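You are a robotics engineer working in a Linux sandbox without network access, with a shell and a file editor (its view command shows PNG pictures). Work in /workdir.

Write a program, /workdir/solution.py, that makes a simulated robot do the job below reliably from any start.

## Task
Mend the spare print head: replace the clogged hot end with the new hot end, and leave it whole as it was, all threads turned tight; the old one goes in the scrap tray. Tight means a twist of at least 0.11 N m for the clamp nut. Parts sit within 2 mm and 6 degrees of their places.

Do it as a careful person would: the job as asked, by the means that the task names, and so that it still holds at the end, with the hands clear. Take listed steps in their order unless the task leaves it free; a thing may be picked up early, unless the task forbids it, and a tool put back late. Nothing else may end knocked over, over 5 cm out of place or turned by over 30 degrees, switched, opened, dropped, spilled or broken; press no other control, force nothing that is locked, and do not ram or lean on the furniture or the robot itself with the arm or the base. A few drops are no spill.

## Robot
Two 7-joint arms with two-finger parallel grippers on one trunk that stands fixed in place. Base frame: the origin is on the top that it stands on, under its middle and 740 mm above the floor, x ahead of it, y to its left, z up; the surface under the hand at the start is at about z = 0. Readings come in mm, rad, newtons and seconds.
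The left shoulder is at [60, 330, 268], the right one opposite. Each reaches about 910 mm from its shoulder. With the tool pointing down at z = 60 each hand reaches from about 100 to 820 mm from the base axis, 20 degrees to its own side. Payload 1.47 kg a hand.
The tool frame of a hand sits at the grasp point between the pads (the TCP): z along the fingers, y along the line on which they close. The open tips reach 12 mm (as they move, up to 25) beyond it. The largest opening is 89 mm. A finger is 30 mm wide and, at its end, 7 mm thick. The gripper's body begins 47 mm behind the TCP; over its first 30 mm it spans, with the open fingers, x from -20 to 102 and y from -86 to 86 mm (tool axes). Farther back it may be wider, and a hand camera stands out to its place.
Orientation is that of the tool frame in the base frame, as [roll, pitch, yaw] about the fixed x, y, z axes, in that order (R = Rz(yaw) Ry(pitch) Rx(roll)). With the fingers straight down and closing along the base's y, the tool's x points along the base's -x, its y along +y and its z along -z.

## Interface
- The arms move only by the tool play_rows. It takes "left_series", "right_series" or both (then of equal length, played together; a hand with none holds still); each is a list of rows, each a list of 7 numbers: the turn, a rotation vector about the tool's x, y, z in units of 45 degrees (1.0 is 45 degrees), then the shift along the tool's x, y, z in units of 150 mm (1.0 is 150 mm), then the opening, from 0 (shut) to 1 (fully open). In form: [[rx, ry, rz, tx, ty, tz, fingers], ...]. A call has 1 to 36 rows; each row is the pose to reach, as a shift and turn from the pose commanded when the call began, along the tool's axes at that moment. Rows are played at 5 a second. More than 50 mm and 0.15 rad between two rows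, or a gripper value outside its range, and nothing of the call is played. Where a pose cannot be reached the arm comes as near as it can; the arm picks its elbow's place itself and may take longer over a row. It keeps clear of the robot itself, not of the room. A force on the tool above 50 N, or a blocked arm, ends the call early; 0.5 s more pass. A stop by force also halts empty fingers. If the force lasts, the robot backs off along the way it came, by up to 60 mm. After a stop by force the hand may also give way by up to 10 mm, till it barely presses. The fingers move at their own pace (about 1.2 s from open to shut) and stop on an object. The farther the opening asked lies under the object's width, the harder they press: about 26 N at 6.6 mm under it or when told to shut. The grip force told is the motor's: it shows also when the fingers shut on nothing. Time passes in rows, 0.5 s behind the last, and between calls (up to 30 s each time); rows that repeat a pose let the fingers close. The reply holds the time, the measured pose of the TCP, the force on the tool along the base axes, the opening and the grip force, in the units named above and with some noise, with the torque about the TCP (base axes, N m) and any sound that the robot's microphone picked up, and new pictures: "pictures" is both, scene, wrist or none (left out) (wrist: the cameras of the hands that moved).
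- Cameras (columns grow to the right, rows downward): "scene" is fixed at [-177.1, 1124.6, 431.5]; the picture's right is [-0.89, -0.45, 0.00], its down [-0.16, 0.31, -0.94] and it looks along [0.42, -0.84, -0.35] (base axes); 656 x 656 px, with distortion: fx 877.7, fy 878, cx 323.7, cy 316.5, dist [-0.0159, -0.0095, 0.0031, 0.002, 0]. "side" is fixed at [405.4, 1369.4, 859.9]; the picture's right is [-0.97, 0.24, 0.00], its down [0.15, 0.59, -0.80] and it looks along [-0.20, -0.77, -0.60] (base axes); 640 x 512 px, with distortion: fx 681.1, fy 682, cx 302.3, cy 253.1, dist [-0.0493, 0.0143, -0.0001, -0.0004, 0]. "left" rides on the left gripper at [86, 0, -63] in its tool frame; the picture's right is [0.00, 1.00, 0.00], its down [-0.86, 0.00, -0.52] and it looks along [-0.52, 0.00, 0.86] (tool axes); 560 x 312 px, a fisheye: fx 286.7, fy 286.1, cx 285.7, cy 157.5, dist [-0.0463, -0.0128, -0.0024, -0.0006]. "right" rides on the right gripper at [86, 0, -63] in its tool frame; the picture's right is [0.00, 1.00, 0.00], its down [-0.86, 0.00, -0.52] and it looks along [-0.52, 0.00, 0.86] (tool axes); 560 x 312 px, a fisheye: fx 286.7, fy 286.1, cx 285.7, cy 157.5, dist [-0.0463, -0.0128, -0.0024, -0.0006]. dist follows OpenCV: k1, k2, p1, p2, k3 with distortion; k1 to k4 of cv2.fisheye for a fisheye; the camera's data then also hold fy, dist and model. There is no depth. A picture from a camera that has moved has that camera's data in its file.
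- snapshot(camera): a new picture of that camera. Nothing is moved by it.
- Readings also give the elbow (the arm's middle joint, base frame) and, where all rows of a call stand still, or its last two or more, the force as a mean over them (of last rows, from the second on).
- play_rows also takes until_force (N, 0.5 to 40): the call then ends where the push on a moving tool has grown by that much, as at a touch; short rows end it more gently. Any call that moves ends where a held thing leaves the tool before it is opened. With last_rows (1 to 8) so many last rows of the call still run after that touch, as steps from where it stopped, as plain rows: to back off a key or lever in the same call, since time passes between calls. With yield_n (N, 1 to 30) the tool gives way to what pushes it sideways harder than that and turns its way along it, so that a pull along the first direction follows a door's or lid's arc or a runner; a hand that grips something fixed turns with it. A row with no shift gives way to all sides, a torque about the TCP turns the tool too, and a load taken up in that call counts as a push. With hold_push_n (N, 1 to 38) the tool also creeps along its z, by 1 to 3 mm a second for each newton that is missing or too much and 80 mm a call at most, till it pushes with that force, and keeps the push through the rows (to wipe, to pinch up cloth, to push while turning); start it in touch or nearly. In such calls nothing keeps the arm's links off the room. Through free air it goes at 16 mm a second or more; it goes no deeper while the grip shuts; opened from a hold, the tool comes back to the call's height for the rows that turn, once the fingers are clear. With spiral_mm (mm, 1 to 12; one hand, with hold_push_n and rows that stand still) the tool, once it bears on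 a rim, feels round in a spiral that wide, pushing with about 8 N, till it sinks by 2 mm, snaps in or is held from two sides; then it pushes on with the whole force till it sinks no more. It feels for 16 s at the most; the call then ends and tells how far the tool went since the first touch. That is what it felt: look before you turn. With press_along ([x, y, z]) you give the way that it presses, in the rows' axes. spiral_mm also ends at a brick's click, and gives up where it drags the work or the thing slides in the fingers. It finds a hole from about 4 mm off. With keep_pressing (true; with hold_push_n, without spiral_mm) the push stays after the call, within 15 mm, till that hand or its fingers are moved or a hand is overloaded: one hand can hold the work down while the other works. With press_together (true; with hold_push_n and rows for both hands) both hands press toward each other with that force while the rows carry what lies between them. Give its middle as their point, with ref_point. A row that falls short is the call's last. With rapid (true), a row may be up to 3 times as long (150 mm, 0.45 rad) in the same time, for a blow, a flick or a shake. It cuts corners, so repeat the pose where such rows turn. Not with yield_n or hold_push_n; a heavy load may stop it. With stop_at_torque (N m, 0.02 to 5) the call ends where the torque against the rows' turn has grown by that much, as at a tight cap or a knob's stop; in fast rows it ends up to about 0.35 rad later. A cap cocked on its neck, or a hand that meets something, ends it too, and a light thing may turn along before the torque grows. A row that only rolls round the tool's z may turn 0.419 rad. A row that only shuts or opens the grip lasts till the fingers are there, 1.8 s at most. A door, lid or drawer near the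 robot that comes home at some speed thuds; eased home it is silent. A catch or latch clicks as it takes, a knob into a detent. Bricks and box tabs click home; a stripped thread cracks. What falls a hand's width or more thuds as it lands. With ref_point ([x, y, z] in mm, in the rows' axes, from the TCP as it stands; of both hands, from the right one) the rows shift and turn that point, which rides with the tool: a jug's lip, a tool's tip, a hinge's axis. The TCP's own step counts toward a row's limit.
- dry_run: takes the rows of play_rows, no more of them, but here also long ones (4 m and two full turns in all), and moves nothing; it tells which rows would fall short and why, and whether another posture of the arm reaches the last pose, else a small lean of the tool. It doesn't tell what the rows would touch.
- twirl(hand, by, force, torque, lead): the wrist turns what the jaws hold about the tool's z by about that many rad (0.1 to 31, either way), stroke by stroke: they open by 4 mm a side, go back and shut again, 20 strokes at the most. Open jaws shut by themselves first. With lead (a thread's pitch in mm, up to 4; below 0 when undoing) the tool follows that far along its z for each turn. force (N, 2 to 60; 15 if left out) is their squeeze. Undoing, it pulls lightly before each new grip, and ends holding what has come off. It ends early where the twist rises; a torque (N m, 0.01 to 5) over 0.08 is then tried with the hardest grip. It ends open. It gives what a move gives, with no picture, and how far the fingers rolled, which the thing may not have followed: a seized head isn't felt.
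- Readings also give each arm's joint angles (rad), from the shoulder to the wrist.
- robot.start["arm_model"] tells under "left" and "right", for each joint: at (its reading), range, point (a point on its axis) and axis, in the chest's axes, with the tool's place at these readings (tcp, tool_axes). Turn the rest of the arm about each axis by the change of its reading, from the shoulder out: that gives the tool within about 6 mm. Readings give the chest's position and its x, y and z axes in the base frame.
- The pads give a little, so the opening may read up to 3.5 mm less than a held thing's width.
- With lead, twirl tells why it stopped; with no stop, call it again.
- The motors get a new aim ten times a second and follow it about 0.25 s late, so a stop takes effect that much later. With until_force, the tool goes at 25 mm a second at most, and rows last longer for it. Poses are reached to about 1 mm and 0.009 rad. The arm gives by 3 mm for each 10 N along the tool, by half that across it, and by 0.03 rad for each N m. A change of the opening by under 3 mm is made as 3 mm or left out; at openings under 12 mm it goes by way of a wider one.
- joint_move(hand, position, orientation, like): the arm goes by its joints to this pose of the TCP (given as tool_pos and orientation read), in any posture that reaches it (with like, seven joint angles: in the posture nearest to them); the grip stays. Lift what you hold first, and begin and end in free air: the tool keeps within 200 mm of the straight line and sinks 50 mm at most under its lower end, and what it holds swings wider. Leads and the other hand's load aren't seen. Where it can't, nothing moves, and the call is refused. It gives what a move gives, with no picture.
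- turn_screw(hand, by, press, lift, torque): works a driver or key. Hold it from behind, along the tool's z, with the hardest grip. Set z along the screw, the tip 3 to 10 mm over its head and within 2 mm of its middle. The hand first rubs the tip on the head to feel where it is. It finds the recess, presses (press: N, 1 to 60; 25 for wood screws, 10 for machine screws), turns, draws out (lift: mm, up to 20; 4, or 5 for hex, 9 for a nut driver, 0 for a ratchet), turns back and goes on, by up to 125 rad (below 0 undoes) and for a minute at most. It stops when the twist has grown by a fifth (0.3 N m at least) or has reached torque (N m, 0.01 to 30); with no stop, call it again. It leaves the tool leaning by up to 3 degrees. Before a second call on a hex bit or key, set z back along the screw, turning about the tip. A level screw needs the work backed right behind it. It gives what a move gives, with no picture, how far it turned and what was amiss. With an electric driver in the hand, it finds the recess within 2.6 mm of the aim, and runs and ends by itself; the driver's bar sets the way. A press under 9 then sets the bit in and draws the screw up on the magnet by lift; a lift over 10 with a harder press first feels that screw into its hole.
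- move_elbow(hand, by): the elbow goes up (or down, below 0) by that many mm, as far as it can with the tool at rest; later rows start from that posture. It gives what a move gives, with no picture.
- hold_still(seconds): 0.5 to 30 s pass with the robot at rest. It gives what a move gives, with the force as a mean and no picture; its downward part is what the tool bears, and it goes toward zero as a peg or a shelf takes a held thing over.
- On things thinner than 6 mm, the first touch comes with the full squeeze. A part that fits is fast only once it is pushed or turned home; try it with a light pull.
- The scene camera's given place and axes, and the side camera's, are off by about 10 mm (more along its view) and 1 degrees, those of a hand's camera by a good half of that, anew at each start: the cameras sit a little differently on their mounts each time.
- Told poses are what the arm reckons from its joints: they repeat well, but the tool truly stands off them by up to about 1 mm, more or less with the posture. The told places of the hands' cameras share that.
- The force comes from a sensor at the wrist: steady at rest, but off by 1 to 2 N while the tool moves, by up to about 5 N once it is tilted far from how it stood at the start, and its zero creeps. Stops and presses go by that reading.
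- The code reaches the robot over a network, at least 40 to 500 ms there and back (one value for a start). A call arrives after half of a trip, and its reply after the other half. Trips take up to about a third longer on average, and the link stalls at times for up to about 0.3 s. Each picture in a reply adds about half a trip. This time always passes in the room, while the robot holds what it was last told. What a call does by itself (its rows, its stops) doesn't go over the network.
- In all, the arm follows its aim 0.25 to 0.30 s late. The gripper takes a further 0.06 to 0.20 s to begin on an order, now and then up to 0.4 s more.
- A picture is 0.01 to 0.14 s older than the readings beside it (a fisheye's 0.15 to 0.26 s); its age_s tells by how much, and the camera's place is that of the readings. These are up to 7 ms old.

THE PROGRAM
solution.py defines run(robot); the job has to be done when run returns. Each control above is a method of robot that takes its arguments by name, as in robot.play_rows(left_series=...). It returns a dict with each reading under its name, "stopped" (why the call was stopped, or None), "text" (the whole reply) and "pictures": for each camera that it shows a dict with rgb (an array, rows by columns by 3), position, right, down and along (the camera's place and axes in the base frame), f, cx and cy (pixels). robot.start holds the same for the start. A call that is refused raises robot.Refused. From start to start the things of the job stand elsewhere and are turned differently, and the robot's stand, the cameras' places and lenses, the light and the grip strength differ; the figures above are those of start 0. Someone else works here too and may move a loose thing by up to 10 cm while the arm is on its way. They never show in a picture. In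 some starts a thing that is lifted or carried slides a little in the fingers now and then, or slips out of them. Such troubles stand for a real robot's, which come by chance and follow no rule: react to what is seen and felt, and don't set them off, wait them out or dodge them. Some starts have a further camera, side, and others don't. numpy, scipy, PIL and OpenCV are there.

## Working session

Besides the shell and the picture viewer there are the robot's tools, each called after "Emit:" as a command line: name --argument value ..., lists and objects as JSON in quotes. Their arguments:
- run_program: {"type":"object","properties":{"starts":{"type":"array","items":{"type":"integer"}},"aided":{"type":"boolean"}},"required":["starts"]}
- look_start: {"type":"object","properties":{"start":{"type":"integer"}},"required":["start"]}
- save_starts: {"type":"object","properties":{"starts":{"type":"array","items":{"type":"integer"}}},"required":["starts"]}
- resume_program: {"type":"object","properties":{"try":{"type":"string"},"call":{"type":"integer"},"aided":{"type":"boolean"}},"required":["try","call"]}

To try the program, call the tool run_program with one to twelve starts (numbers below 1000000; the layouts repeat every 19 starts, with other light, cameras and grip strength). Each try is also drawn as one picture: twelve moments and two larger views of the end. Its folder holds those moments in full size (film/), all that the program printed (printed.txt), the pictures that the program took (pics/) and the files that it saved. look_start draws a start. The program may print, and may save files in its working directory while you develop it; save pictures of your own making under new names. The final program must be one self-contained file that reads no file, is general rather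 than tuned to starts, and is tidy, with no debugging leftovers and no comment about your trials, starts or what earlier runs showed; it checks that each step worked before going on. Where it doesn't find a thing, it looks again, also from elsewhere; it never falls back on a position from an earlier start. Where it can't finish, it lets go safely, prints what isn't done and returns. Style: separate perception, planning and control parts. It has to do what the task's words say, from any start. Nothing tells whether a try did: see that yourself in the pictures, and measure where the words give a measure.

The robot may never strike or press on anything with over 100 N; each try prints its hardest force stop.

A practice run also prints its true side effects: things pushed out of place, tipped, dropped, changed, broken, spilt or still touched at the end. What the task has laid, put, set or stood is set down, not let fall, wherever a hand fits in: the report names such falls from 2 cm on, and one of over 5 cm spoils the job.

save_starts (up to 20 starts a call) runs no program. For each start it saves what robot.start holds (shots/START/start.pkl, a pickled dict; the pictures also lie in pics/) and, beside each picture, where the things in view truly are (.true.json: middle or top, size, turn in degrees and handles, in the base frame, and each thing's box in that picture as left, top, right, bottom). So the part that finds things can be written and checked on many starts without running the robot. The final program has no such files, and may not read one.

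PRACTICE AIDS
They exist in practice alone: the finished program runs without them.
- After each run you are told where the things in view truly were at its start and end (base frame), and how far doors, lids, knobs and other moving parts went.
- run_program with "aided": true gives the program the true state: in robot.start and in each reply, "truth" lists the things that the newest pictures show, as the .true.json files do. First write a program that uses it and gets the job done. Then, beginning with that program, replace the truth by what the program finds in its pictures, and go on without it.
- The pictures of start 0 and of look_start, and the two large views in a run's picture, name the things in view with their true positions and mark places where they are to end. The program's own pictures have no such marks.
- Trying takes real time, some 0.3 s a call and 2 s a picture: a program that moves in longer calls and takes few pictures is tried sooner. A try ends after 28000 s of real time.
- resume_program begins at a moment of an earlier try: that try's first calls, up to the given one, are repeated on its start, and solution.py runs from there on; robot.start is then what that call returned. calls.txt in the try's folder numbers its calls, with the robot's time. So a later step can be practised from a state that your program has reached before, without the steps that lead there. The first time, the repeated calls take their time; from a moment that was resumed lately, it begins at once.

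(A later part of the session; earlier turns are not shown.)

Emit:
resume_program --try "030_start213" --call 390 --aided true

```text
start 213: the program ran to its end; ended at 1015 s after 167 calls; force stops 0; side effects: ph nut is still touched; picture: runs/032_start213/film.png
truly, at the start (base frame, mm): new hot end middle [235.0, 264.0, 11.0], turned 48.0 degrees; fan shroud middle [228.0, 370.0, 50.0], turned -90.0 degrees; clamp nut middle [253.0, 356.0, 70.0], turned -90.0 degrees; clogged hot end middle [209.0, 370.0, 44.0], turned -90.0 degrees; scrap top [230.0, 570.0, 4.0], turned -87.0 degrees; ball bearing middle [290.0, -14.0, 16.0], turned -90.0 degrees; ball bearing middle [289.0, -48.0, 15.0], turned 0.0 degrees; ball bearing middle [289.0, -88.0, 15.0], turned 0.0 degrees; ball bearing middle [289.0, -128.0, 15.0], turned 0.0 degrees; leaflet middle [479.0, -280.0, 133.0], turned -90.0 degrees; scrap tray middle [230.0, 570.0, 13.0], turned -87.0 degrees; axle pin middle [141.0, -30.0, 7.0], turned -170.0 degrees
truly, at the end (base frame, mm): new hot end middle [210.0, 370.0, 44.0], turned -90.0 degrees; fan shroud middle [228.0, 370.0, 50.0], turned -90.0 degrees; clamp nut middle [253.0, 356.0, 70.0], turned 0.0 degrees; clogged hot end middle [231.0, 570.0, 15.0], turned 3.0 degrees; scrap top [230.0, 570.0, 4.0], turned -87.0 degrees; leaflet middle [413.0, 430.0, 133.0], turned -85.0 degrees; scrap tray middle [230.0, 570.0, 13.0], turned -87.0 degrees; ball bearing middle [290.0, -14.0, 16.0], turned -90.0 degrees; axle pin middle [141.0, -30.0, 7.0], turned -170.0 degrees; ball bearing middle [289.0, -48.0, 15.0], turned 0.0 degrees; platter middle [260.0, -480.0, 11.0], turned -90.0 degrees; leaflet middle [479.0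, -280.0, 133.0], turned -90.0 degrees
start 20.22541016811806 86.0 [{'name': 'new hot end', 'centre': [210.0, 370.0, 44.0], 'size': [22.0, 67.0, 22.0], 'yaw': -90.0, 'tilt': 2, 'foot_top_z': [32.0, 55.0]}, {'name': 'fan shroud', 'centre': [228.0, 370.0, 50.0], 'size': [44.0, 66.0, 38.0], 'yaw': -90.0, 'tilt': 0, 'foot_top_z': [31.0, 69.0]}, {'name': 'clamp nut', 'centre': [253.0, 356.0, 70.0], 'size': [21.0, 21.0, 22.0], 'yaw': 86.0, 'tilt': 0, 'foot_top_z': [59.0, 81.0]}, {'name': 'clogged hot end', 'centre': [231.0, 570.0, 15.0], 'size': [22.0, 67.0, 22.0], 'yaw': 3.0, 'tilt': 7, 'foot_top_z': [3.0, 27.0]}, {'name': 'scrap', 'top': [230.0, 570.0, 4.0], 'size': [124.0, 94.0], 'yaw': -87.0}, {'name': 'leaflet', 'centre': [413.0, 430.0, 133.0], 'size': [420.0, 193.0, 265.0], 'yaw': -85.0, 'tilt': 0, 'foot_top_z': [0.0, 265.0]}, {'name': 'scrap tray', 'centre': [230.0, 570.0, 13.0], 'size': [130.0, 100.0, 25.0], 'yaw': -87.0, 'tilt': 0, 'foot_top_z': [0.0, 25.0]}, {'name': 'ball bearing', 'centre': [290.0, -14.0, 16.0], 'size': [22.0, 22.0, 7.0], 'yaw': -90.0, 'tilt': 0, 'foot_top_z': [12.0, 19.0]}, {'name': 'ball bearing', 'centre': [289.0, -48.0, 15.0], 'size': [22.0, 22.0, 7.0], 'yaw': 0.0, 'tilt': 90, 'foot_top_z': [3.0, 27.0]}]
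17:83.0/1 14:80.0/-3 12:77.0/-2 9:74.0/-2 6:72.0/-3 3:69.0/-1 0:66.0/-1 -3:63.0/1 -6:60.0/0 -8:57.0/-3 -11:54.0/0 -14:51.0/-2 -17:48.0/1 -20:45.0/-2 -23:42.0/0 -26:40.0/-3 -28:37.0/0 -31:34.0/1 -34:31.0/0 -37:28.0/-3 -40:25.0/-4 -43:23.0/-1 -45:20.0/5 -48:17.0/3 -51:14.0/7 -54:13.0/7 -57:12.0/4 -60:12.0/7 -63:12.0/4 -65:12.0/6 -68:12.0/9 -71:11.0/9 -74:10.0/7 -77:10.0/4 -80:10.0/2 -83:9.0/4
0.04 0.187 m0 0.05 ->-56 0.08 None nut 5.0 []
0.04 0.187 m0 -0.01 ->-12 -0.06 stopped in row 15 (left hand): nut 3.0 []
0.14 0.15 m0 -0.06 ->12 -0.11 stopped in row 3 (left hand):  nut 3.0 []
0.14 0.2 m0 0.06 ->-13 -0.08 stopped in row 5 (left hand):  nut 3.0 []
0.14 0.25 m0 0.0 ->-117 0.05 None nut 2.0 []
0.14 0.3 m0 0.02 ->-117 0.04 None nut 0.0 []
0.14 0.4 m0 -0.04 ->-118 -0.03 None nut -1.0 []
0.4 0.25 m0 -0.04 ->-117 -0.01 None nut -2.0 []
0.4 0.3 m0 -0.02 ->-118 -0.09 None nut -3.0 []
0.4 0.4 m0 0.0 ->-117 -0.06 None nut -3.0 []
0.4 0.6 m0 -0.01 ->-118 0.06 None nut -3.0 []
0.4 1 m0 -0.01 ->-117 0.05 None nut -4.0 []
-115:-3.0/-7 -112:-3.0/-5 -109:-3.0/-1 -106:-3.0/-5 -103:-3.0/0 -100:-3.0/-12 -98:-2.0/-7 -94:-2.0/-6 -92:-2.0/-5 -89:-1.0/-7 -86:-1.0/-5 -83:-1.0/-8 -81:-1.0/-7 -78:0.0/-14
```

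```bash
cd /workdir && ls && wc -l src/*.py && cat build.sh && cat solution.py
```

```text
build.sh
dev
pics
runs
shots
solution.py
src
start0
tools_list.py
v
   123 src/a_head.py
   124 src/b0_cam.py
   121 src/b1_model.py
   101 src/b2_fit.py
   108 src/b3_map.py
   104 src/b4_find.py
   133 src/b5_things.py
   300 src/c0_plan.py
   314 src/c1_scene.py
   123 src/d0_arm.py
   515 src/e_job.py
  2066 total
#!/bin/sh
# ./build.sh [final]
cd /workdir; cat src/*.py > solution.py
[ "$1" = final ] || cat dev/hook.py $1 >> solution.py
python3 -c "exec(open('/workdir/solution.py').read())"
import numpy as np
O=31/88.7
def run(robot):
    def rows(a,step,g):
        n=int(np.ceil(abs(a)/step)); return [[0,0,a*k/n/(np.pi/4),0,0,0,g] for k in list(range(1,n+1))+[n]]
    def mv(a,step,g,**k): return robot.play_rows(left_series=rows(a,step,g),**k)
    def grip(g): return robot.play_rows(left_series=[[0]*6+[g]]*2)
    def yaw():
        t=[t for t in robot.snapshot(camera='left')['truth'] if t['name']=='clamp nut']
        return t[0]['yaw'] if t else None
    def mz(r): return r['left_moment'][2]
    def ty(r): return np.degrees(r['left_orientation'][2])
    def back(r,to=20):
        r=grip(O); r=mv(np.radians(((ty(r)-to+100)%360-100) if False else ty(r)-to),0.4,O); return grip(0)
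    r=back(robot.start); print('start',ty(r),yaw(),robot.snapshot(camera='left')['truth'][:9])
    out=[]
    for i in range(36):
        r=mv(0.05,0.05,0); out.append('%.0f:%s/%.0f'%(ty(r),yaw(),100*mz(r)))
    print(' '.join(out))
    for step,lim in ((0.04,0.187),(0.04,0.187),(0.14,0.15),(0.14,0.2),(0.14,0.25),(0.14,0.3),(0.14,0.4),(0.4,0.25),(0.4,0.3),(0.4,0.4),(0.4,0.6),(0.4,1)):
        r=back(r); m0=mz(r); r=mv(min(2.4,33*step),step,0,stop_at_torque=lim); print(step,lim,'m0',m0,'->%.0f'%ty(r),mz(r),str(r['stopped'])[:30],'nut',yaw(),[l for l in r['text'].split('\n') if 'sound' in l or 'crack' in l])
    r=grip(O); r=grip(0); out=[]
    for i in range(14):
        r=mv(-0.05,0.05,0); out.append('%.0f:%s/%.0f'%(ty(r),yaw(),100*mz(r)))
    print(' '.join(out))
```

```bash
cd /workdir && cat src/e_job.py
```

```text
class Job:
    """The steps of the job. One arm does the work; the other keeps out of its way."""
    PITCH = 0.8 / (2 * np.pi)       # of the nut's thread, in mm per rad
    TIGHT = 0.11

    def __init__(self, robot):
        self.robot = robot
        self.arms = [Arm(robot, 'left'), Arm(robot, 'right')]
        self.scene = Scene(np.vstack([MAST] + [arm.spheres() for arm in self.arms]),
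                           [arm.kin.shoulder for arm in self.arms])

    def steps(self):
        scene = self.scene
        return [
            ('find the print head, the new hot end and the scrap tray', self.get_ready),
            ('take off the clamp nut', lambda: self.shift_part(scene.nut, self.park)),
            ('take off the fan shroud', lambda: self.shift_part(scene.shroud, self.park)),
            ('put the clogged hot end in the scrap tray', lambda: self.shift_part(scene.old, self.scrap)),
            ('put in the new hot end', lambda: self.shift_part(scene.new, self.fit_hot_end)),
            ('put on the fan shroud', lambda: self.shift_part(scene.shroud, self.fit_shroud)),
            ('put on the clamp nut and tighten it', lambda: self.shift_part(scene.nut, self.fit_nut)),
        ]

    @property
    def other(self):
        return self.arms[self.arm is self.arms[0]]

    # ---- Getting about ------------------------------------------------------

    def rise(self):
        """Go straight up until the hand is clear of the low things."""
        clear = above(self.arm.aim, self.arm.hand)
        if clear[2, 3] > self.arm.aim[2, 3] + 1:
            self.arm.line(clear)

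    def travel(self, options, near=()):
        """Go to the first pose of the best option, and give that option's index."""
        arm, reason = self.arm, None
        for _ in range(6):
            self.rise()
            index, way = self.scene.plan(arm.planner, arm.q, arm.hand, self.other.spheres(), options, near)
            reason = arm.follow(way)
            if not reason:
                return index
            options = [(cost + 3 * (k == index), poses) for k, (cost, poses) in enumerate(options)]
        raise OutOfReach(f'the arm did not get there: {reason}')

    def can_travel(self, options):
        try:
            self.travel(options)
        except OutOfReach:
            return False
        return True

    def picture(self):
        picture = self.arm.picture()
        if self.arm.load is None:
            self.scene.bench.add(picture)
        return picture

    # ---- Finding things -----------------------------------------------------

    def get_ready(self):
        scene = self.scene
        self.survey()
        scene.head.at = next(iter(scene.candidates(scene.head, scene.bench.pictures)), None)
        if scene.head.at is None:
            self.search(scene.head)
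        scene.place_head(scene.head.at)
        for thing in (scene.tray, scene.new):
            thing.at = next(iter(scene.candidates(thing, scene.bench.pictures, scene.head.middle)), None)
        self.arm = max(self.arms, key=self.unfitness)
        self.change_hands()
        scene.find_tall_things()
        for thing in (scene.new, scene.tray):
            if not self.confirm(thing, scene.candidates(thing, scene.bench.pictures, scene.head.middle)[:5]):
                self.search(thing)
        scene.bench.count_as_bare(scene.new.box())

    def change_hands(self):
        """Set down what is held, go out of the way and let the other arm take over."""
        scene = self.scene
        if self.arm.load:
            self.park(self.arm.load)
        self.can_travel(scene.rests(self.arm.kin.shoulder))
        self.arm, scene.head.kind = self.other, scene.head_kind()
        for thing in (scene.head, scene.tray):
            if not self.arm.camera.calibrated and thing.at is not None:
                with contextlib.suppress(Trouble):
                    self.calibrate(thing)
        if not self.arm.camera.calibrated:
            raise Trouble(f'the {self.arm.side} hand gets no good view of the work')
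        scene.place_head(scene.head.at)

    def survey(self):
        """Look over the bench from high up, going further out only as far as it is seen to reach."""
        scene = self.scene
        for arm in self.arms:
            scene.bench.add(Picture(arm.camera, self.robot.start['pictures'][arm.side]['rgb'], arm.tool, arm.width))
            if arm.tool[2, 3] < 330:
                arm.line(raised(arm.aim, 330 - arm.tool[2, 3]))
        for self.arm in self.arms[::-1]:
            side = np.sign(self.arm.kin.shoulder[1])
            for y, xs in ((110, (340, 230)), (130, (170, 230)), (330, (400, 300, 230)), (560, (330, 230, 130))):
                scene.outline = scene.bench.outline()
                if any(self.can_travel(scene.views((x, side * y, 0), 470, [Scene.STEEP])) for x in xs):
                    self.picture()
        scene.outline, scene.leaflets = scene.bench.outline(), scene.bench.leaflets()

    def effort(self, arm, part, options, near):
        """What it would cost an arm to work through one of these options with its fingers open for a part."""
        idle = self.arms[arm is self.arms[0]]
        base = np.vstack([idle.planner.body(idle.q, idle.hand)[0], [*idle.kin.shoulder, 140]])
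        return self.scene.least_cost(arm.planner, hand_spheres(part.hold.opening), base, options, [near])

    def unfitness(self, arm):
        """How ill an arm is placed for the job."""
        scene = self.scene

        def taking(part, near):
            return self.effort(arm, part, scene.descents(part, part.hold.ways(part)[:5]), near)

        total = self.effort(arm, scene.nut, scene.strokes(False), scene.head)
        total += taking(scene.shroud, scene.head) + taking(scene.old, scene.head)
        if scene.new.at is not None:
            total += min(6, taking(scene.new, scene.new))
        if scene.tray.at is not None:
            options = [(cost, [above(at @ scene.old.grip), at @ scene.old.grip]) for cost, at in scene.in_tray()]
            total += min(15, self.effort(arm, scene.old, options, scene.tray))
        return total + abs(norm(scene.head.at[:2, 3] - arm.kin.shoulder[:2]) - 400) / 200

    def could_take(self, arm, part):
        """Tells whether an arm has a way to grip a loose part."""
        return any(np.isfinite(self.effort(arm, part, self.scene.descents(part, part.hold.ways(part)), part))
                   for part.hold in part.holds)

    def look_round(self, thing, distances):
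        """Pictures of a thing from these distances, each from as new a side as the arm can manage."""
        visited = []

        def sameness(T):
            gaps = [abs(wrap(yaw_of(T) - yaw_of(seen))) + abs(T[2, 3] - seen[2, 3]) / 150 for seen in visited]
            return 1.5 - min(gaps + [1.5])

        for k, distance in enumerate(distances):
            point = thing.middle + 35 * np.array([np.cos(2.6 * k), np.sin(2.6 * k), 0])
            if any(self.can_travel([(cost + 5 * sameness(poses[0]), poses) for cost, poses in self.scene.views(point, d)])
                   for d in (distance, 300)):
                visited.append(self.arm.tool)
                yield self.picture()

    def calibrate(self, thing):
        """Look at a thing from all sides, to learn both its pose and how the camera sits on the hand."""
        scene, camera, believed = self.scene, self.arm.camera, thing.at
        sightings = (thing.spot(picture, scene.filter_for(thing)) for picture in self.look_round(thing, 4 * (260, 185, 185)))
        sightings = list(itertools.islice(filter(None, sightings), 6))
        if len(sightings) < 4:
            thing.at = believed
            raise Trouble(f'the {thing.name} is not seen well')
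        for _ in range(3):
            thing.at = fuse(sightings, thing.at, (10, 10, 1e-3, 1e-5, 1e-5, 0.2), calibrate=camera)
            sightings = [Sighting(thing.model, s.picture, thing.at, (2, 2, 2, 0.01, 0.01, 0.03)) for s in sightings]
        camera.calibrated = True

    def glance(self, thing):
        """Tells whether a close look shows a thing standing about where it is believed to be."""
        return (any(self.can_travel(self.scene.views(thing.middle, distance)) for distance in (230, 320))
                and thing.spot(self.picture(), self.scene.filter_for(thing)))

    def study(self, part):
        """Tells whether looks from three sides show a part, any way up, about where it is believed to be."""
        scene, pictures = self.scene, list(self.look_round(part, (200, 185, 185)))
        screens = [(scene.head_model(), scene.head.at)]
        return len(pictures) > 1 and part.study(pictures, scene.head.at, screens, scene.doubt_for(part))

    def confirm(self, thing, places):
        """Take a closer look at the places where a thing may be. Tells whether it is found."""
        for thing.at in places:
            if self.glance(thing) if thing.upright else self.study(thing):
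                return True
        return False

    def search(self, thing):
        """Look for a thing round where it was last, then farther off. A part may have tumbled."""
        scene, tried = self.scene, []
        last, radius = (self.arm.tool[:2, 3], np.inf) if thing.at is None else (thing.at[:2, 3], 550)
        if thing in scene.parts:
            thing.upright = thing.seated = False
        for point in scene.lookouts(last, radius):
            if any(self.can_travel(scene.views((*point, 0), distance, (0.25, 0.5))) for distance in (340, 450)):
                places = [at for at in scene.candidates(thing, [self.picture()], last)
                          if sum(norm((at - other)[:2, 3]) < 25 for other in tried) < 2][:3]
                tried += places
                if self.confirm(thing, places):
                    return
        thing.at = None
        raise Trouble(f'the {thing.name} is not to be found')

    def sight_head(self, picture, but=None):
        """The head's pose as the arm reckons it in its present posture."""
        scene, part = self.scene, self.arm.load
        screens = [(part.model, picture.tool @ part.held)] if part else []
        sighting = Sighting(scene.head_model(but), picture, scene.head.at, (2, 2, 1, 0.003, 0.003, 0.02), screens=screens)
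        if sighting.support < 0.3:
            raise Trouble('the print head does not look as it should')
        return fuse([sighting], scene.head.at, (0.7, 0.7, 0.4, 0.001, 0.001, 0.004))

    def sits_well(self, picture):
        """Measure how the part sits in the hand. Tells whether that is about as it was gripped."""
        part = self.arm.load
        return abs(self.arm.width - part.hold.width) < 2.5 and part.measure_held(picture)

    def sight_load(self):
        """Take a picture, making sure in it that the part sits well in the hand."""
        picture = self.picture()
        if not self.sits_well(picture):
            raise Askew(f'the {self.arm.load.name} does not sit in the hand as it should')
        return picture

    # ---- Taking and setting down --------------------------------------------

    def shift_part(self, part, deliver):
        """Take a part and deliver it; if it slips out or ends up amiss, find it and begin again."""
        scene, setbacks = self.scene, 0
        for _ in range(24):
            try:
                if part.held is None:
                    self.unscrew() if part is scene.nut and part.seated else self.pick(part)
                if part.makeshift:
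                    self.park(part)
                elif deliver(part):
                    return
            except Slipped:
                self.arm.release()
                self.search(part)
            except Askew:
                part.makeshift = True
            except OutOfReach:
                if part is scene.old and part.held is None and scene.lies_in_tray(part):
                    return
                setbacks += 1
                if setbacks > 8:
                    raise
                if part not in scene.standing() or self.could_take(self.other, part) or not self.sweep(part):
                    self.change_hands()
        raise Trouble(f'the {part.name} does not get to its place')

    def reach_for(self, part):
        """Go over a part with the fingers open for it. Gives the part's spin and the grip in which to take it."""
        scene = self.scene
        ways = {hold: ways for hold in part.holds for ways in [hold.ways(part)] if ways}
        self.rise()
        for part.hold in sorted(ways, key=lambda hold: ways[hold][0][0]):
            self.arm.fingers(part.hold.opening)
            with contextlib.suppress(OutOfReach):
                options = scene.descents(part, ways[part.hold])
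                return ways[part.hold][self.travel(options, [scene.head if part.seated else part])][1:]
        raise OutOfReach(f'the {part.name} lies where it cannot be gripped')

    def pick(self, part):
        arm = self.arm
        for attempt in range(8):
            spin, grip = self.reach_for(part)
            if self.home_in(part, spin @ grip) and self.shut_on(part):
                arm.take(part, inv(grip), makeshift=grip is not part.grip)
                if arm.line(raised(arm.aim, 20), step=3, until_force=15):
                    raise Trouble(f'the {part.name} does not come free')
                return self.rise()
            if not part.seated:
                part.misses.append(part.at @ spin @ grip)
                if attempt % 3 == 2 or not part.upright:
                    self.search(part)
        raise OutOfReach(f'the {part.name} could not be gripped')

    def sweep(self, part):
        """Push a loose part out of a tight corner with the shut fingers. Tells whether the arm found a way to try that."""
        arm, options = self.arm, self.scene.sweeps(part)
        self.rise()
        arm.fingers(0)
        try:
            _, start, end = options[self.travel(options, [part])][1]
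        except OutOfReach:
            return False
        if not arm.line(start, until_force=4):
            arm.line(end, until_force=5)
        self.search(part)
        return True

    def home_in(self, part, grip):
        """Bring the open fingers down round a part, looking twice on the way. Tells whether they got there."""
        arm = self.arm
        for height in (35, 12):
            expected = part.at
            if part.seated:
                part.at = self.sight_head(self.picture()) @ part.seat
            elif part.upright and not part.spot(self.picture(), self.scene.filter_for(part)):
                self.search(part)
                return False
            moved = untwist(inv(expected) @ part.at)
            if norm(moved[:3]) + 60 * norm(moved[3:]) > 12 or arm.line(raised(part.at @ grip, height), until_force=8):
                return False
        return not arm.line(part.at @ grip, step=1.5, until_force=5)

    def shut_on(self, part):
        self.arm.fingers(0)
        if abs(self.arm.width - part.hold.width) < 3.5:
            return True
        self.arm.fingers(part.hold.opening)
        return False

    def lower(self, goal, height, below):
        """Feel the way down from a height over a pose. Gives the height left at the touch."""
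        arm = self.arm
        if not arm.line(raised(goal, height), until_force=6):
            arm.line(raised(goal, -below), step=0.6, until_force=3.5)
        return arm.tool[2, 3] - goal[2, 3]

    def carry_over(self, part, places, near=()):
        """Carry a part over the best of these places (cost, pose), and give that place."""
        hand = self.arm.hand
        options = [(cost, [above(T, hand), T]) for cost, place in places for T in [part.carrier(place)]]
        return places[self.travel(options, near)][1]

    def set_down(self, part, place, slack=6):
        """Set the part down on its place and let go, unless something is in the way. Tells whether it did."""
        if self.lower(part.carrier(place), 9, 4) > slack:
            return False
        self.arm.release()
        part.at, part.upright = place, True
        self.arm.line(raised(self.arm.aim, 45), step=8)
        return True

    def park(self, part):
        scene, shunned = self.scene, []
        for _ in range(6):
            place = self.carry_over(part, scene.parking(part, shunned))
            part.makeshift = part.makeshift or not self.sits_well(self.picture())
            if self.set_down(part, place, 45 if part.makeshift else 6 + 10 * len(shunned)):
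                if part.makeshift or not part.spot(self.picture(), scene.filter_for(part)):
                    self.search(part)
                return True
            shunned.append(place[:2, 3])
        raise Trouble(f'there is no free place for the {part.name}')

    def scrap(self, part):
        scene, tray = self.scene, self.scene.tray
        for _ in range(6):
            expected = tray.at
            place = self.carry_over(part, scene.in_tray(), [tray])
            picture = self.sight_load()
            if not tray.spot(picture, scene.filter_for(tray), [(part.model, picture.tool @ part.held)]):
                self.search(tray)
            elif norm(tray.at - expected) < 15 and self.set_down(part, tray.at @ inv(expected) @ place):
                self.picture()
                return True
        raise Trouble(f'the {part.name} does not get into the tray')

    # ---- Putting the head together ------------------------------------------

    def insert(self, part, seat, proud=0.0):
        """Lower the held part onto a seat in the head, feeling for the way in if it catches. Gives the head's pose."""
        goal = part.carrier(self.scene.head.at @ seat)
        for aside in (0, 0, 0.8, -0.8, 0, 1.5, -1.5):
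            self.arm.line(raised(goal, 28), step=10)
            head = self.sight_head(self.sight_load())
            goal = raised(part.carrier(head @ shift(y=aside) @ seat), proud)
            height = self.lower(goal, 12, 2.5)
            if height < 2.8 or self.slide_in(head[:3, 0]) > min(4, height - 2.5):
                return head
        raise Trouble(f'the {part.name} does not go into its place')

    def slide_in(self, along):
        """Slide the part to and fro on the rim that it rests on until it sinks. Gives how far it sank."""
        arm = self.arm
        start, level = arm.aim, arm.tool[2, 3]
        for way in (-1.5, 1.5, -3, 3):
            arm.rub(pose(way * along) @ start)
            if arm.tool[2, 3] < level - 1:
                arm.rub(arm.tool)
                break
        return level - arm.tool[2, 3]

    def inspect(self, part):
        """From just above, see how far a part lies off its seat. Gives that, or None, and the picture."""
        self.arm.line(raised(self.arm.aim, 30), step=8)
        picture = self.picture()
        head = self.sight_head(picture)
        part.at = head @ part.seat
        return part.misfit(picture, head, [(self.scene.head_model(part), head)]), picture

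    def seat(self, part):
        """Carry a part to the head, put it in its seat and let go."""
        self.carry_over(part, [(0, self.scene.head.at @ part.seat)], [self.scene.head])
        self.sight_load()
        self.insert(part, part.seat)
        self.arm.release()
        part.seated = True

    def fit_hot_end(self, part):
        self.seat(part)
        for _ in range(12):
            misfit, picture = self.inspect(part)
            if misfit is None or norm(misfit[:3]) > 3:
                return False
            roll = heater_roll(picture, part.at)
            if abs(roll) < 0.05:
                return True
            options = self.scene.rollings(part, roll)
            _, start, end = options[self.travel(options, [self.scene.head])][1]
            if self.home_in(part, inv(part.at) @ start) and self.shut_on(part):
                self.arm.line(self.arm.aim @ inv(start) @ end, angle_step=0.04)
                self.arm.fingers(part.hold.opening)
        print(f'The heater block of the {part.name} may not be square.')
        return True

    def fit_shroud(self, part):
        self.seat(part)
        misfit, _ = self.inspect(part)
        return misfit is not None and norm(misfit[:3]) < 2 and norm(misfit[3:]) < 0.06

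    # ---- The clamp nut ------------------------------------------------------

    def reach_over_nut(self, tighten):
        """Go over the nut's stud. Gives the grip at which strokes begin, in the nut's frame, and their angle."""
        options = self.scene.strokes(tighten)
        _, start, end = options[self.travel(options, [self.scene.head])][1]
        return inv(self.scene.head.at @ NUT_SEAT) @ start, untwist(inv(start) @ end)[5]

    def regrip_nut(self, start):
        """Let go of the nut, roll back to where strokes begin and grip it again. Gives the force with open fingers."""
        self.arm.fingers(self.scene.nut.hold.opening)
        self.arm.roll(start)
        force = self.arm.read('wrist_force')
        if not self.shut_on(self.scene.nut):
            raise Slipped('the clamp nut is not between the fingers')
        return force

    def unscrew(self):
        """Turn the nut off, stroke by stroke, with a light pull that lifts it once it is free."""
        arm, nut = self.arm, self.scene.nut
        arm.fingers(nut.hold.opening)
        grip, angle = self.reach_over_nut(tighten=False)
        if not any(self.home_in(nut, grip) or self.rise() for _ in range(3)):
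            raise Trouble('the fingers do not get round the clamp nut')
        start = nut.at @ grip
        for _ in range(int(80 / abs(angle))):
            unloaded = self.regrip_nut(start)
            arm.line(raised(start, 3.2) @ turn(angle))
            pull = (unloaded - arm.read('wrist_force'))[2]
            if pull < 2 and not arm.line(raised(arm.aim, 12), step=1, until_force=7):
                arm.take(nut, inv(nut.grip) @ shift(z=3))
                return self.rise()
        raise Trouble('the clamp nut does not come off')

    def fit_nut(self, nut):
        arm = self.arm
        grip, angle = self.reach_over_nut(tighten=True)
        self.sight_load()
        stud = self.insert(nut, NUT_SEAT @ grip @ inv(nut.grip), proud=5) @ NUT_SEAT
        start = stud @ grip
        arm.line(stud @ turn(-angle) @ inv(stud) @ raised(arm.aim, -1), angle_step=0.1, stop_at_torque=0.1)
        arm.release()
        nut.seated = True

        def stroke(by, torque, speed):
            """Tells whether the twist rose to this torque."""
            self.regrip_nut(start)
            arm.line(raised(start, -0.2 - self.PITCH * by) @ turn(by), angle_step=speed, stop_at_torque=torque)
            return 'torque' in (arm.reading['stopped'] or '')

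        tight, firm_tries = False, 0
        for _ in range(int(60 / angle)):
            if stroke(angle, 0.07, 0.14):
                stroke(min(angle, 1.2), 1.7 * self.TIGHT, 0.04)
                tight, firm_tries = stroke(min(angle, 0.6), 1.2 * self.TIGHT, 0.03), firm_tries + 1
            if tight or firm_tries == 5:
                break
        arm.fingers(nut.hold.opening)
        misfit, _ = self.inspect(nut)
        down = misfit is not None and misfit[2] < 2
        if down and not tight:
            raise Trouble('the clamp nut cannot be felt to be tight')
        return down

    # ---- Ending -------------------------------------------------------------

    def withdraw(self):
        """Set down what is still held, at a free place or else right below, and take the hand up and clear."""
        arm = self.arm
        with contextlib.suppress(Trouble, self.robot.Refused):
            if arm.load:
                self.park(arm.load)
        with contextlib.suppress(Trouble, self.robot.Refused):
            if arm.load:
                arm.line(raised(arm.aim, 20 - arm.aim[2, 3]), until_force=4)
        with contextlib.suppress(Trouble, self.robot.Refused):
            arm.load = None
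            if arm.opening == 0:
                arm.fingers(arm.width + 10)
            self.rise()
            if self.scene.head.at is not None:
                self.travel(self.scene.views(self.scene.head.at[:3, 3], 330))


def run(robot):
    job = Job(robot)
    steps = job.steps()
    try:
        while steps:
            steps[0][1]()
            steps.pop(0)
    except (Trouble, robot.Refused) as reason:
        print(f'Stopped: {reason}. Not done: ' + '; '.join(name for name, _ in steps) + '.')
    job.withdraw()
```

```bash
cd /workdir && cat src/a_head.py src/d0_arm.py dev/hook.py; cp solution.py dev/exp_torque.py; ls runs dev
```

```text
"""Replace the clogged hot end of the spare print head.

Lengths are in mm, angles in rad, poses are 4 x 4 matrices in the base frame.
PERCEPTION finds the things in the hand cameras' pictures, PLANNING chooses
postures, routes and places, CONTROL moves the arms and does the job.
"""
import collections
import contextlib
import functools
import itertools

import cv2
import numpy as np
from scipy import ndimage
from scipy.sparse import csgraph, csr_matrix
from scipy.spatial import ConvexHull, cKDTree
from scipy.spatial.transform import Rotation


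class Trouble(Exception):
    """A step could not be done."""


class OutOfReach(Trouble):
    """The arm has no clear posture or way for what is wanted."""


class Slipped(Trouble):
    """A held part has left the fingers."""


class Askew(Trouble):
    """A held part has to be set down and taken again."""


# =============================================================================
# GEOMETRY
# =============================================================================

def rot(axis, angle):
    """Rotation matrices about the x (0), y (1) or z (2) axis."""
    angle = np.asarray(angle, float)
    R = np.zeros(angle.shape + (3, 3))
    j, k = (axis + 1) % 3, (axis + 2) % 3
    R[..., axis, axis] = 1
    R[..., j, j] = R[..., k, k] = np.cos(angle)
    R[..., k, j] = np.sin(angle)
    R[..., j, k] = -np.sin(angle)
    return R


def pose(position=(0, 0, 0), R=np.eye(3)):
    T = np.zeros(np.broadcast_shapes(np.shape(position)[:-1], R.shape[:-2]) + (4, 4))
    T[..., :3, :3], T[..., :3, 3], T[..., 3, 3] = R, position, 1
    return T


def shift(x=0.0, y=0.0, z=0.0):
    return pose((x, y, z))


def turn(angle, axis=2):
    return pose(R=rot(axis, angle))


def flat(x, y, z, yaw):
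    return pose((x, y, z), rot(2, yaw))


def twist(v):
    """The pose of a shift v[:3] and a rotation vector v[3:]."""
    return pose(v[:3], Rotation.from_rotvec(v[3:]).as_matrix())


def untwist(T):
    return np.r_[T[:3, 3], Rotation.from_matrix(T[:3, :3]).as_rotvec()]


def apply(T, points):
    return np.asarray(points, float) @ T[:3, :3].T + T[:3, 3]


def rotate(R, v):
    return np.einsum('...ij,...j->...i', R, v)


def transposed(R):
    return np.swapaxes(R, -1, -2)


def yaw_of(T):
    return np.arctan2(T[1, 0], T[0, 0])


def compass(count):
    return np.arange(count) * 2 * np.pi / count


def beyond(outline, points):
    """How far points lie outside an outline of half planes (nx, ny, offset)."""
    return (points[..., :2] @ outline[:, :2].T + outline[:, 2]).max(-1)


def bounds(at, corners):
    """The box round these corners of a thing at a pose: its frame and its half sizes."""
    low, high = np.min(corners, axis=0), np.max(corners, axis=0)
    return at @ pose((low + high) / 2), (high - low) / 2


def beside(box, points):
    """How far points lie to the side of an upright box."""
    frame, half = box
    return norm(np.maximum(abs(apply(inv(frame), points)[..., :2]) - half[:2], 0), axis=-1)


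def wrap(angle):
    return (angle + np.pi) % (2 * np.pi) - np.pi


inv = np.linalg.inv
norm = np.linalg.norm
DOWN = turn(np.pi, 0)       # a tool that points down, its camera on the +x side


# =============================================================================
# CONTROL
# =============================================================================

class Arm:
    """Moves one arm and keeps its latest readings."""

    def __init__(self, robot, side):
        self.robot, self.side, self.reading = robot, side, robot.start
        self.kin = Kinematics(robot.start, side)
        self.planner = Planner(self.kin)
        self.camera = Camera(robot.start['pictures'][side], self.tool)
        self.aim = self.tool                    # the pose last commanded
        self.opening = self.width               # the opening last commanded
        self.load = None                        # the part that the hand holds
        self.bumps = 0                          # how often it has met something on a way that was planned as clear

    def read(self, name):
        return np.array(self.reading[f'{self.side}_{name}'], float)

    @property
    def tool(self):
        return pose(self.read('tool_pos'), Rotation.from_euler('xyz', self.read('orientation')).as_matrix())

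    @property
    def q(self):
        return self.read('joint angles')

    @property
    def width(self):
        return float(self.read('grip_width'))

    @property
    def hand(self):
        """The hand as spheres, with its load and with room to let go of it."""
        if self.load:
            return np.vstack([hand_spheres(self.load.hold.opening), self.load.spheres()])
        return hand_spheres(self.width)

    def spheres(self):
        return np.vstack(self.planner.body(self.q, self.hand))

    def note(self, reading, target):
        """Take in the reply to a move. Tells why the move ended early, if it did."""
        self.reading = reading
        gap = untwist(inv(target) @ self.tool)
        early = reading['stopped'] or ('out of reach' if 'out of reach' in reading['text'] else None)
        self.aim = self.tool if early or norm(gap[:3]) > 6 or norm(gap[3:]) > 0.05 else target
        if self.load and self.width < self.load.hold.width - 6:
            raise Slipped(f'the {self.load.name} slipped out of the fingers')
        return early

    def play(self, poses, **options):
        """Go through these poses, one in each row."""
        grip = min(1.0, self.opening / OPEN)
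        rows = [untwist(inv(self.aim) @ T) for T in poses]
        series = [[*map(float, row[3:] / (np.pi / 4)), *map(float, row[:3] / 150), grip] for row in rows]
        return self.note(self.robot.play_rows(**{f'{self.side}_series': series}, **options), poses[-1])

    def line(self, target, step=25.0, angle_step=0.14, **options):
        """Move straight to a pose, by steps of this size in each row."""
        start, way = self.aim, untwist(inv(self.aim) @ target)
        count = int(np.clip(np.ceil(max(norm(way[:3]) / step, norm(way[3:]) / angle_step)), 1, 34))
        early = self.play([start @ twist(way * k / count) for k in range(1, count + 1)] + [target], **options)
        if early and 'until_force' in options and norm(way[:3]) > 1:
            # After a touch the commanded pose lies on the line, as far along as the tool got.
            self.aim = start @ twist(way * ((inv(start) @ self.tool)[:3, 3] @ way[:3] / (way[:3] @ way[:3])))
        return early

    def rub(self, target):
        """Slide slowly to a place, at whatever height keeps a light push downward."""
        way = (target - self.aim)[:3, 3] * (1, 1, 0)
        shares = np.minimum(1, np.arange(1, 27) * 0.25 / (norm(way) + 0.01))
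        self.play([pose(way * share) @ self.aim for share in shares[:max(10, (shares < 1).sum() + 1)]], hold_push_n=3)
        self.aim = raised(self.aim, (self.tool - self.aim)[2, 3] - 0.8)

    def roll(self, target):
        """Get onto the axis of a pose that is near, and roll round it quickly to that pose."""
        angle = untwist(inv(target) @ self.aim)[5]
        return self.play([target @ turn(a) for a in np.linspace(angle, 0, int(abs(angle) / 0.4) + 2)] + [target])

    def fingers(self, opening):
        if opening != self.opening:
            self.opening = opening
            self.play([self.aim] * 2)

    def take(self, part, held, makeshift=False):
        self.load, part.held, part.makeshift, part.seated, part.misses = part, held, makeshift, False, []

    def release(self):
        """Open the fingers; the part is believed to stay where they had it."""
        part, self.load = self.load, None
        if part:
            part.at, part.held = self.tool @ part.held, None
            self.fingers(part.hold.opening)

    def picture(self):
        self.note(self.robot.hold_still(seconds=0.5), self.aim)
        rgb = self.robot.snapshot(camera=self.side)['pictures'][self.side]['rgb']
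        return Picture(self.camera, rgb, self.tool, self.width)

    def follow(self, postures):
        """Go through postures by the joints, in steps short enough to keep to the planned way. Tells why not."""
        for goal in postures:
            start = self.q
            for q in np.linspace(start, goal, int(np.ceil(abs(goal - start).max() / 0.5)) + 1)[1:]:
                T = self.kin.tool(q)
                angles = Rotation.from_matrix(T[:3, :3]).as_euler('xyz')
                try:
                    early = self.note(self.robot.joint_move(hand=self.side, position=T[:3, 3].tolist(),
                                                            orientation=angles.tolist(), like=q.tolist()), T)
                    self.bumps += bool(self.reading['stopped'] or 'leant on' in self.reading['text'])
                except self.robot.Refused as refusal:
                    early = str(refusal)
                if self.bumps > 2:
                    raise Trouble(f'the {self.side} arm keeps meeting things that it has not seen')
                if early or abs(self.q - q).max() > 0.7:
                    self.planner.shunned.append(q)
                    return early or 'it took another posture'
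        return None




# ---------------- development instrumentation ----------------
import pickle as _pk, time as _tm, traceback as _tb, sys as _sys
_LOG = []; _PICS = []; _S = {}
def _r(x, n=1):
    if isinstance(x, np.ndarray) and x.shape == (4, 4):
        return '(%.2f %.2f %.2f | %.1f %.1f %.1f)' % (*x[:3, 3], *np.degrees(Rotation.from_matrix(x[:3, :3]).as_euler('xyz')))
    if isinstance(x, np.ndarray) and x.shape == (6,): return str(np.round(x * [1, 1, 1, 57.3, 57.3, 57.3], 2).tolist())
    if isinstance(x, np.ndarray): return str(np.round(x, n).tolist()) if x.size < 10 else '..'
    if isinstance(x, Thing): return x.name.split()[0] + '_' + x.name.split()[-1]
    if isinstance(x, (float, np.floating)): return '%.2f' % x
    if isinstance(x, (list, tuple)): return '[' + ','.join(_r(v) for v in x) + ']' if len(x) < 4 else '[%d]' % len(x)
    if isinstance(x, Sighting): return 'S'
    if isinstance(x, Picture): return 'pic%d' % getattr(x, 'no', -1)
    if isinstance(x, (str, bool, int, np.bool_, np.integer, type(None))): return str(x)[:160]
    return ''
def _log(s): _LOG.append('%s%s' % (' ' * _S.get('d', 0), s))
def _wrap(cls, name, after=None):
    f = getattr(cls, name)
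    def g(self, *a, **k):
        i = len(_LOG); _log('%s %s' % (name, ' '.join(_r(v) for v in a))); _S['d'] = _S.get('d', 0) + 1
        try:
            out = f(self, *a, **k)
            _LOG[i] += ' -> %s %s' % (_r(out), after(self, *a) if after else '')
            return out
        except BaseException as e:
            _LOG[i] += ' !! %r' % e; raise
        finally: _S['d'] -= 1
    setattr(cls, name, g)
for _n in [n for n in vars(Job) if callable(vars(Job)[n]) and not n.startswith('_') and n not in ('steps', 'rise', 'picture', 'can_travel', 'sight_load', 'look_round', 'effort')]:
    _wrap(Job, _n, {'travel': lambda j, *a: 'q ' + _r(j.arm.q, 2), 'calibrate': lambda j, *a: _r(j.arm.tool * 0 + j.arm.camera.mount),
                    'survey': lambda j: _r(j.scene.leaflets)}.get(_n))
_wrap(Thing, 'spot', lambda t, *a: _r(t.at) + ' sup %.2f' % _S.get('sup', -1))
_wrap(Part, 'study', lambda t, *a: _r(t.at) + ' up %d seat %d score %.2f' % (t.upright, t.seated, _S.get('score', -1)))
_lk = likeliest
def likeliest(m):
    b = _lk(m); _S['score'] = b[0]; return b
__import__('warnings').simplefilter('ignore')
_wrap(Part, 'measure_held', lambda t, *a: _r(untwist(t.grip @ t.held)) + ' sup %.2f' % _S.get('sup', -1))
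_si = Sighting.__init__
def _si2(self, *a, **k): _si(self, *a, **k); _S['sup'] = self.support
Sighting.__init__ = _si2
_pic = Arm.picture
def _pic2(self):
    p = _pic(self); p.no = len(_PICS); job = _S['job']
    _PICS.append(dict(side=self.side, tool=p.tool, width=p.opening, jpg=cv2.imencode('.png', p.rgb.astype(np.uint8))[1], truth=_S.get('truth'), mount=self.camera.mount.copy(),
                      at={t.name: t.at for t in [job.scene.head, job.scene.tray, *job.scene.parts]}, held=self.load.held if self.load else None, call=_S['n']))
    return p
Arm.picture = _pic2
class _Spy:
    def __init__(self, robot): self._r = robot; self.start = robot.start; self.Refused = robot.Refused; _S['n'] = 0
    def __getattr__(self, name):
        def g(**k):
            _S['n'] += 1
            try: r = getattr(self._r, name)(**k)
            except self._r.Refused as e: _log('#%d %s REFUSED %s' % (_S['n'], name, e)); raise
            if 'truth' in r: _S['truth'] = r['truth']
            if name in ('play_rows', 'joint_move'):
                s = k.get('hand') or ('left' if 'left_series' in k else 'right')
                known = ('time', 'left_', 'right_', 'chest')
                extra = [l.replace('the force on the tool changed by as much as was asked', 'force').split('; the commanded')[0] for l in r['text'].split('\n') if not l.startswith(known) and 'joints allow' not in l]
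                if name == 'play_rows' or r['stopped'] or extra:
                    _log('#%d t%.0f %s %s%s yaw %.0f w %.1f F %s Mz %.2f q %s %s' % (_S['n'], r['time'], name[0] + str(len(k.get(s + '_series', ''))), {a[:5]: b for a, b in k.items() if a in ('until_force', 'stop_at_torque')} or '',
                         r[s + '_tool_pos'], np.degrees(r[s + '_orientation'][2]), r[s + '_grip_width'], r[s + '_wrist_force'], r[s + '_moment'][2], _r(np.array(r[s + '_joint angles']), 1), ' '.join(extra)[:300]))
            return r
        return g
_ji = Job.__init__
def _ji2(self, robot): _ji(self, robot); _S['job'] = self
Job.__init__ = _ji2
_run = run
def run(robot):
    t = _tm.time(); c = _tm.process_time()
    try: _run(_Spy(robot))
    except BaseException: _LOG.append(_tb.format_exc()); print(_LOG[-1][-600:])
    finally:
        open('log.txt', 'w').write('\n'.join(_LOG) + '\n')
        _pk.dump(dict(start=dict(robot.start), pics=_PICS, leaflets=_S['job'].scene.leaflets), open('pics.pkl', 'wb'))
        print('calls %d pics %d real %.0f cpu %.0f MB %d' % (_S['n'], len(_PICS), _tm.time() - t, _tm.process_time() - c, __import__('resource').getrusage(0).ru_maxrss // 1024))

_note = Arm.note
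def _note2(self, reading, target):
    try: return _note(self, reading, target)
    finally:
        if _LOG and _LOG[-1].lstrip().startswith('#%d ' % _S['n']) and 'hold' not in _LOG[-1]:
            _LOG[-1] += ' err %s' % _r((self.tool - target)[:3, 3])
Arm.note = _note2
dev:
base.py
bl.py
bm.py
cam.py
cand.py
dims.pkl
dims.py
e1.py
e2.py
e3.py
e4.py
e5.py
e6.py
e7.py
e8.py
e9.py
ed.py
exp_torque.py
feas.py
fin.py
hook.py
hot.py
kin.py
last_solution.py
leaf.py
lg.sh
lib.py
maps.pkl
mkscenes.py
mount9.pkl
ov.py
p1.py
p2.py
p3.py
rect.py
reg.pkl
reg.py
s1.py
scenes.pkl
show.py
sim.py
solution_hook.py
soot.py
src_024
st.py
sum.py
t1.py
t10.py
t11.py
t12.py
t13.py
t14.py
t15.py
t16.py
t17.py
t18.py
t19.py
t2.py
t20.py
t21.py
t22.py
t23.py
t24.py
t3.py
t4.py
t5.py
t6.py
t7.py
t8.py
t9.py
tr.py
tumble.py

runs:
027_start105
027_start106
027_start107
027_start108
027_start109
027_start111
027_start112
027_start116
027_start120
027_start121
027_start123
027_start132
029_start141
029_start143
029_start146
029_start149
029_start162
029_start165
029_start168
029_start169
030_start209
030_start210
030_start211
030_start212
030_start213
030_start214
030_start215
030_start216
030_start217
030_start218
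030_start219
030_start220
031_start213
032_start213
```

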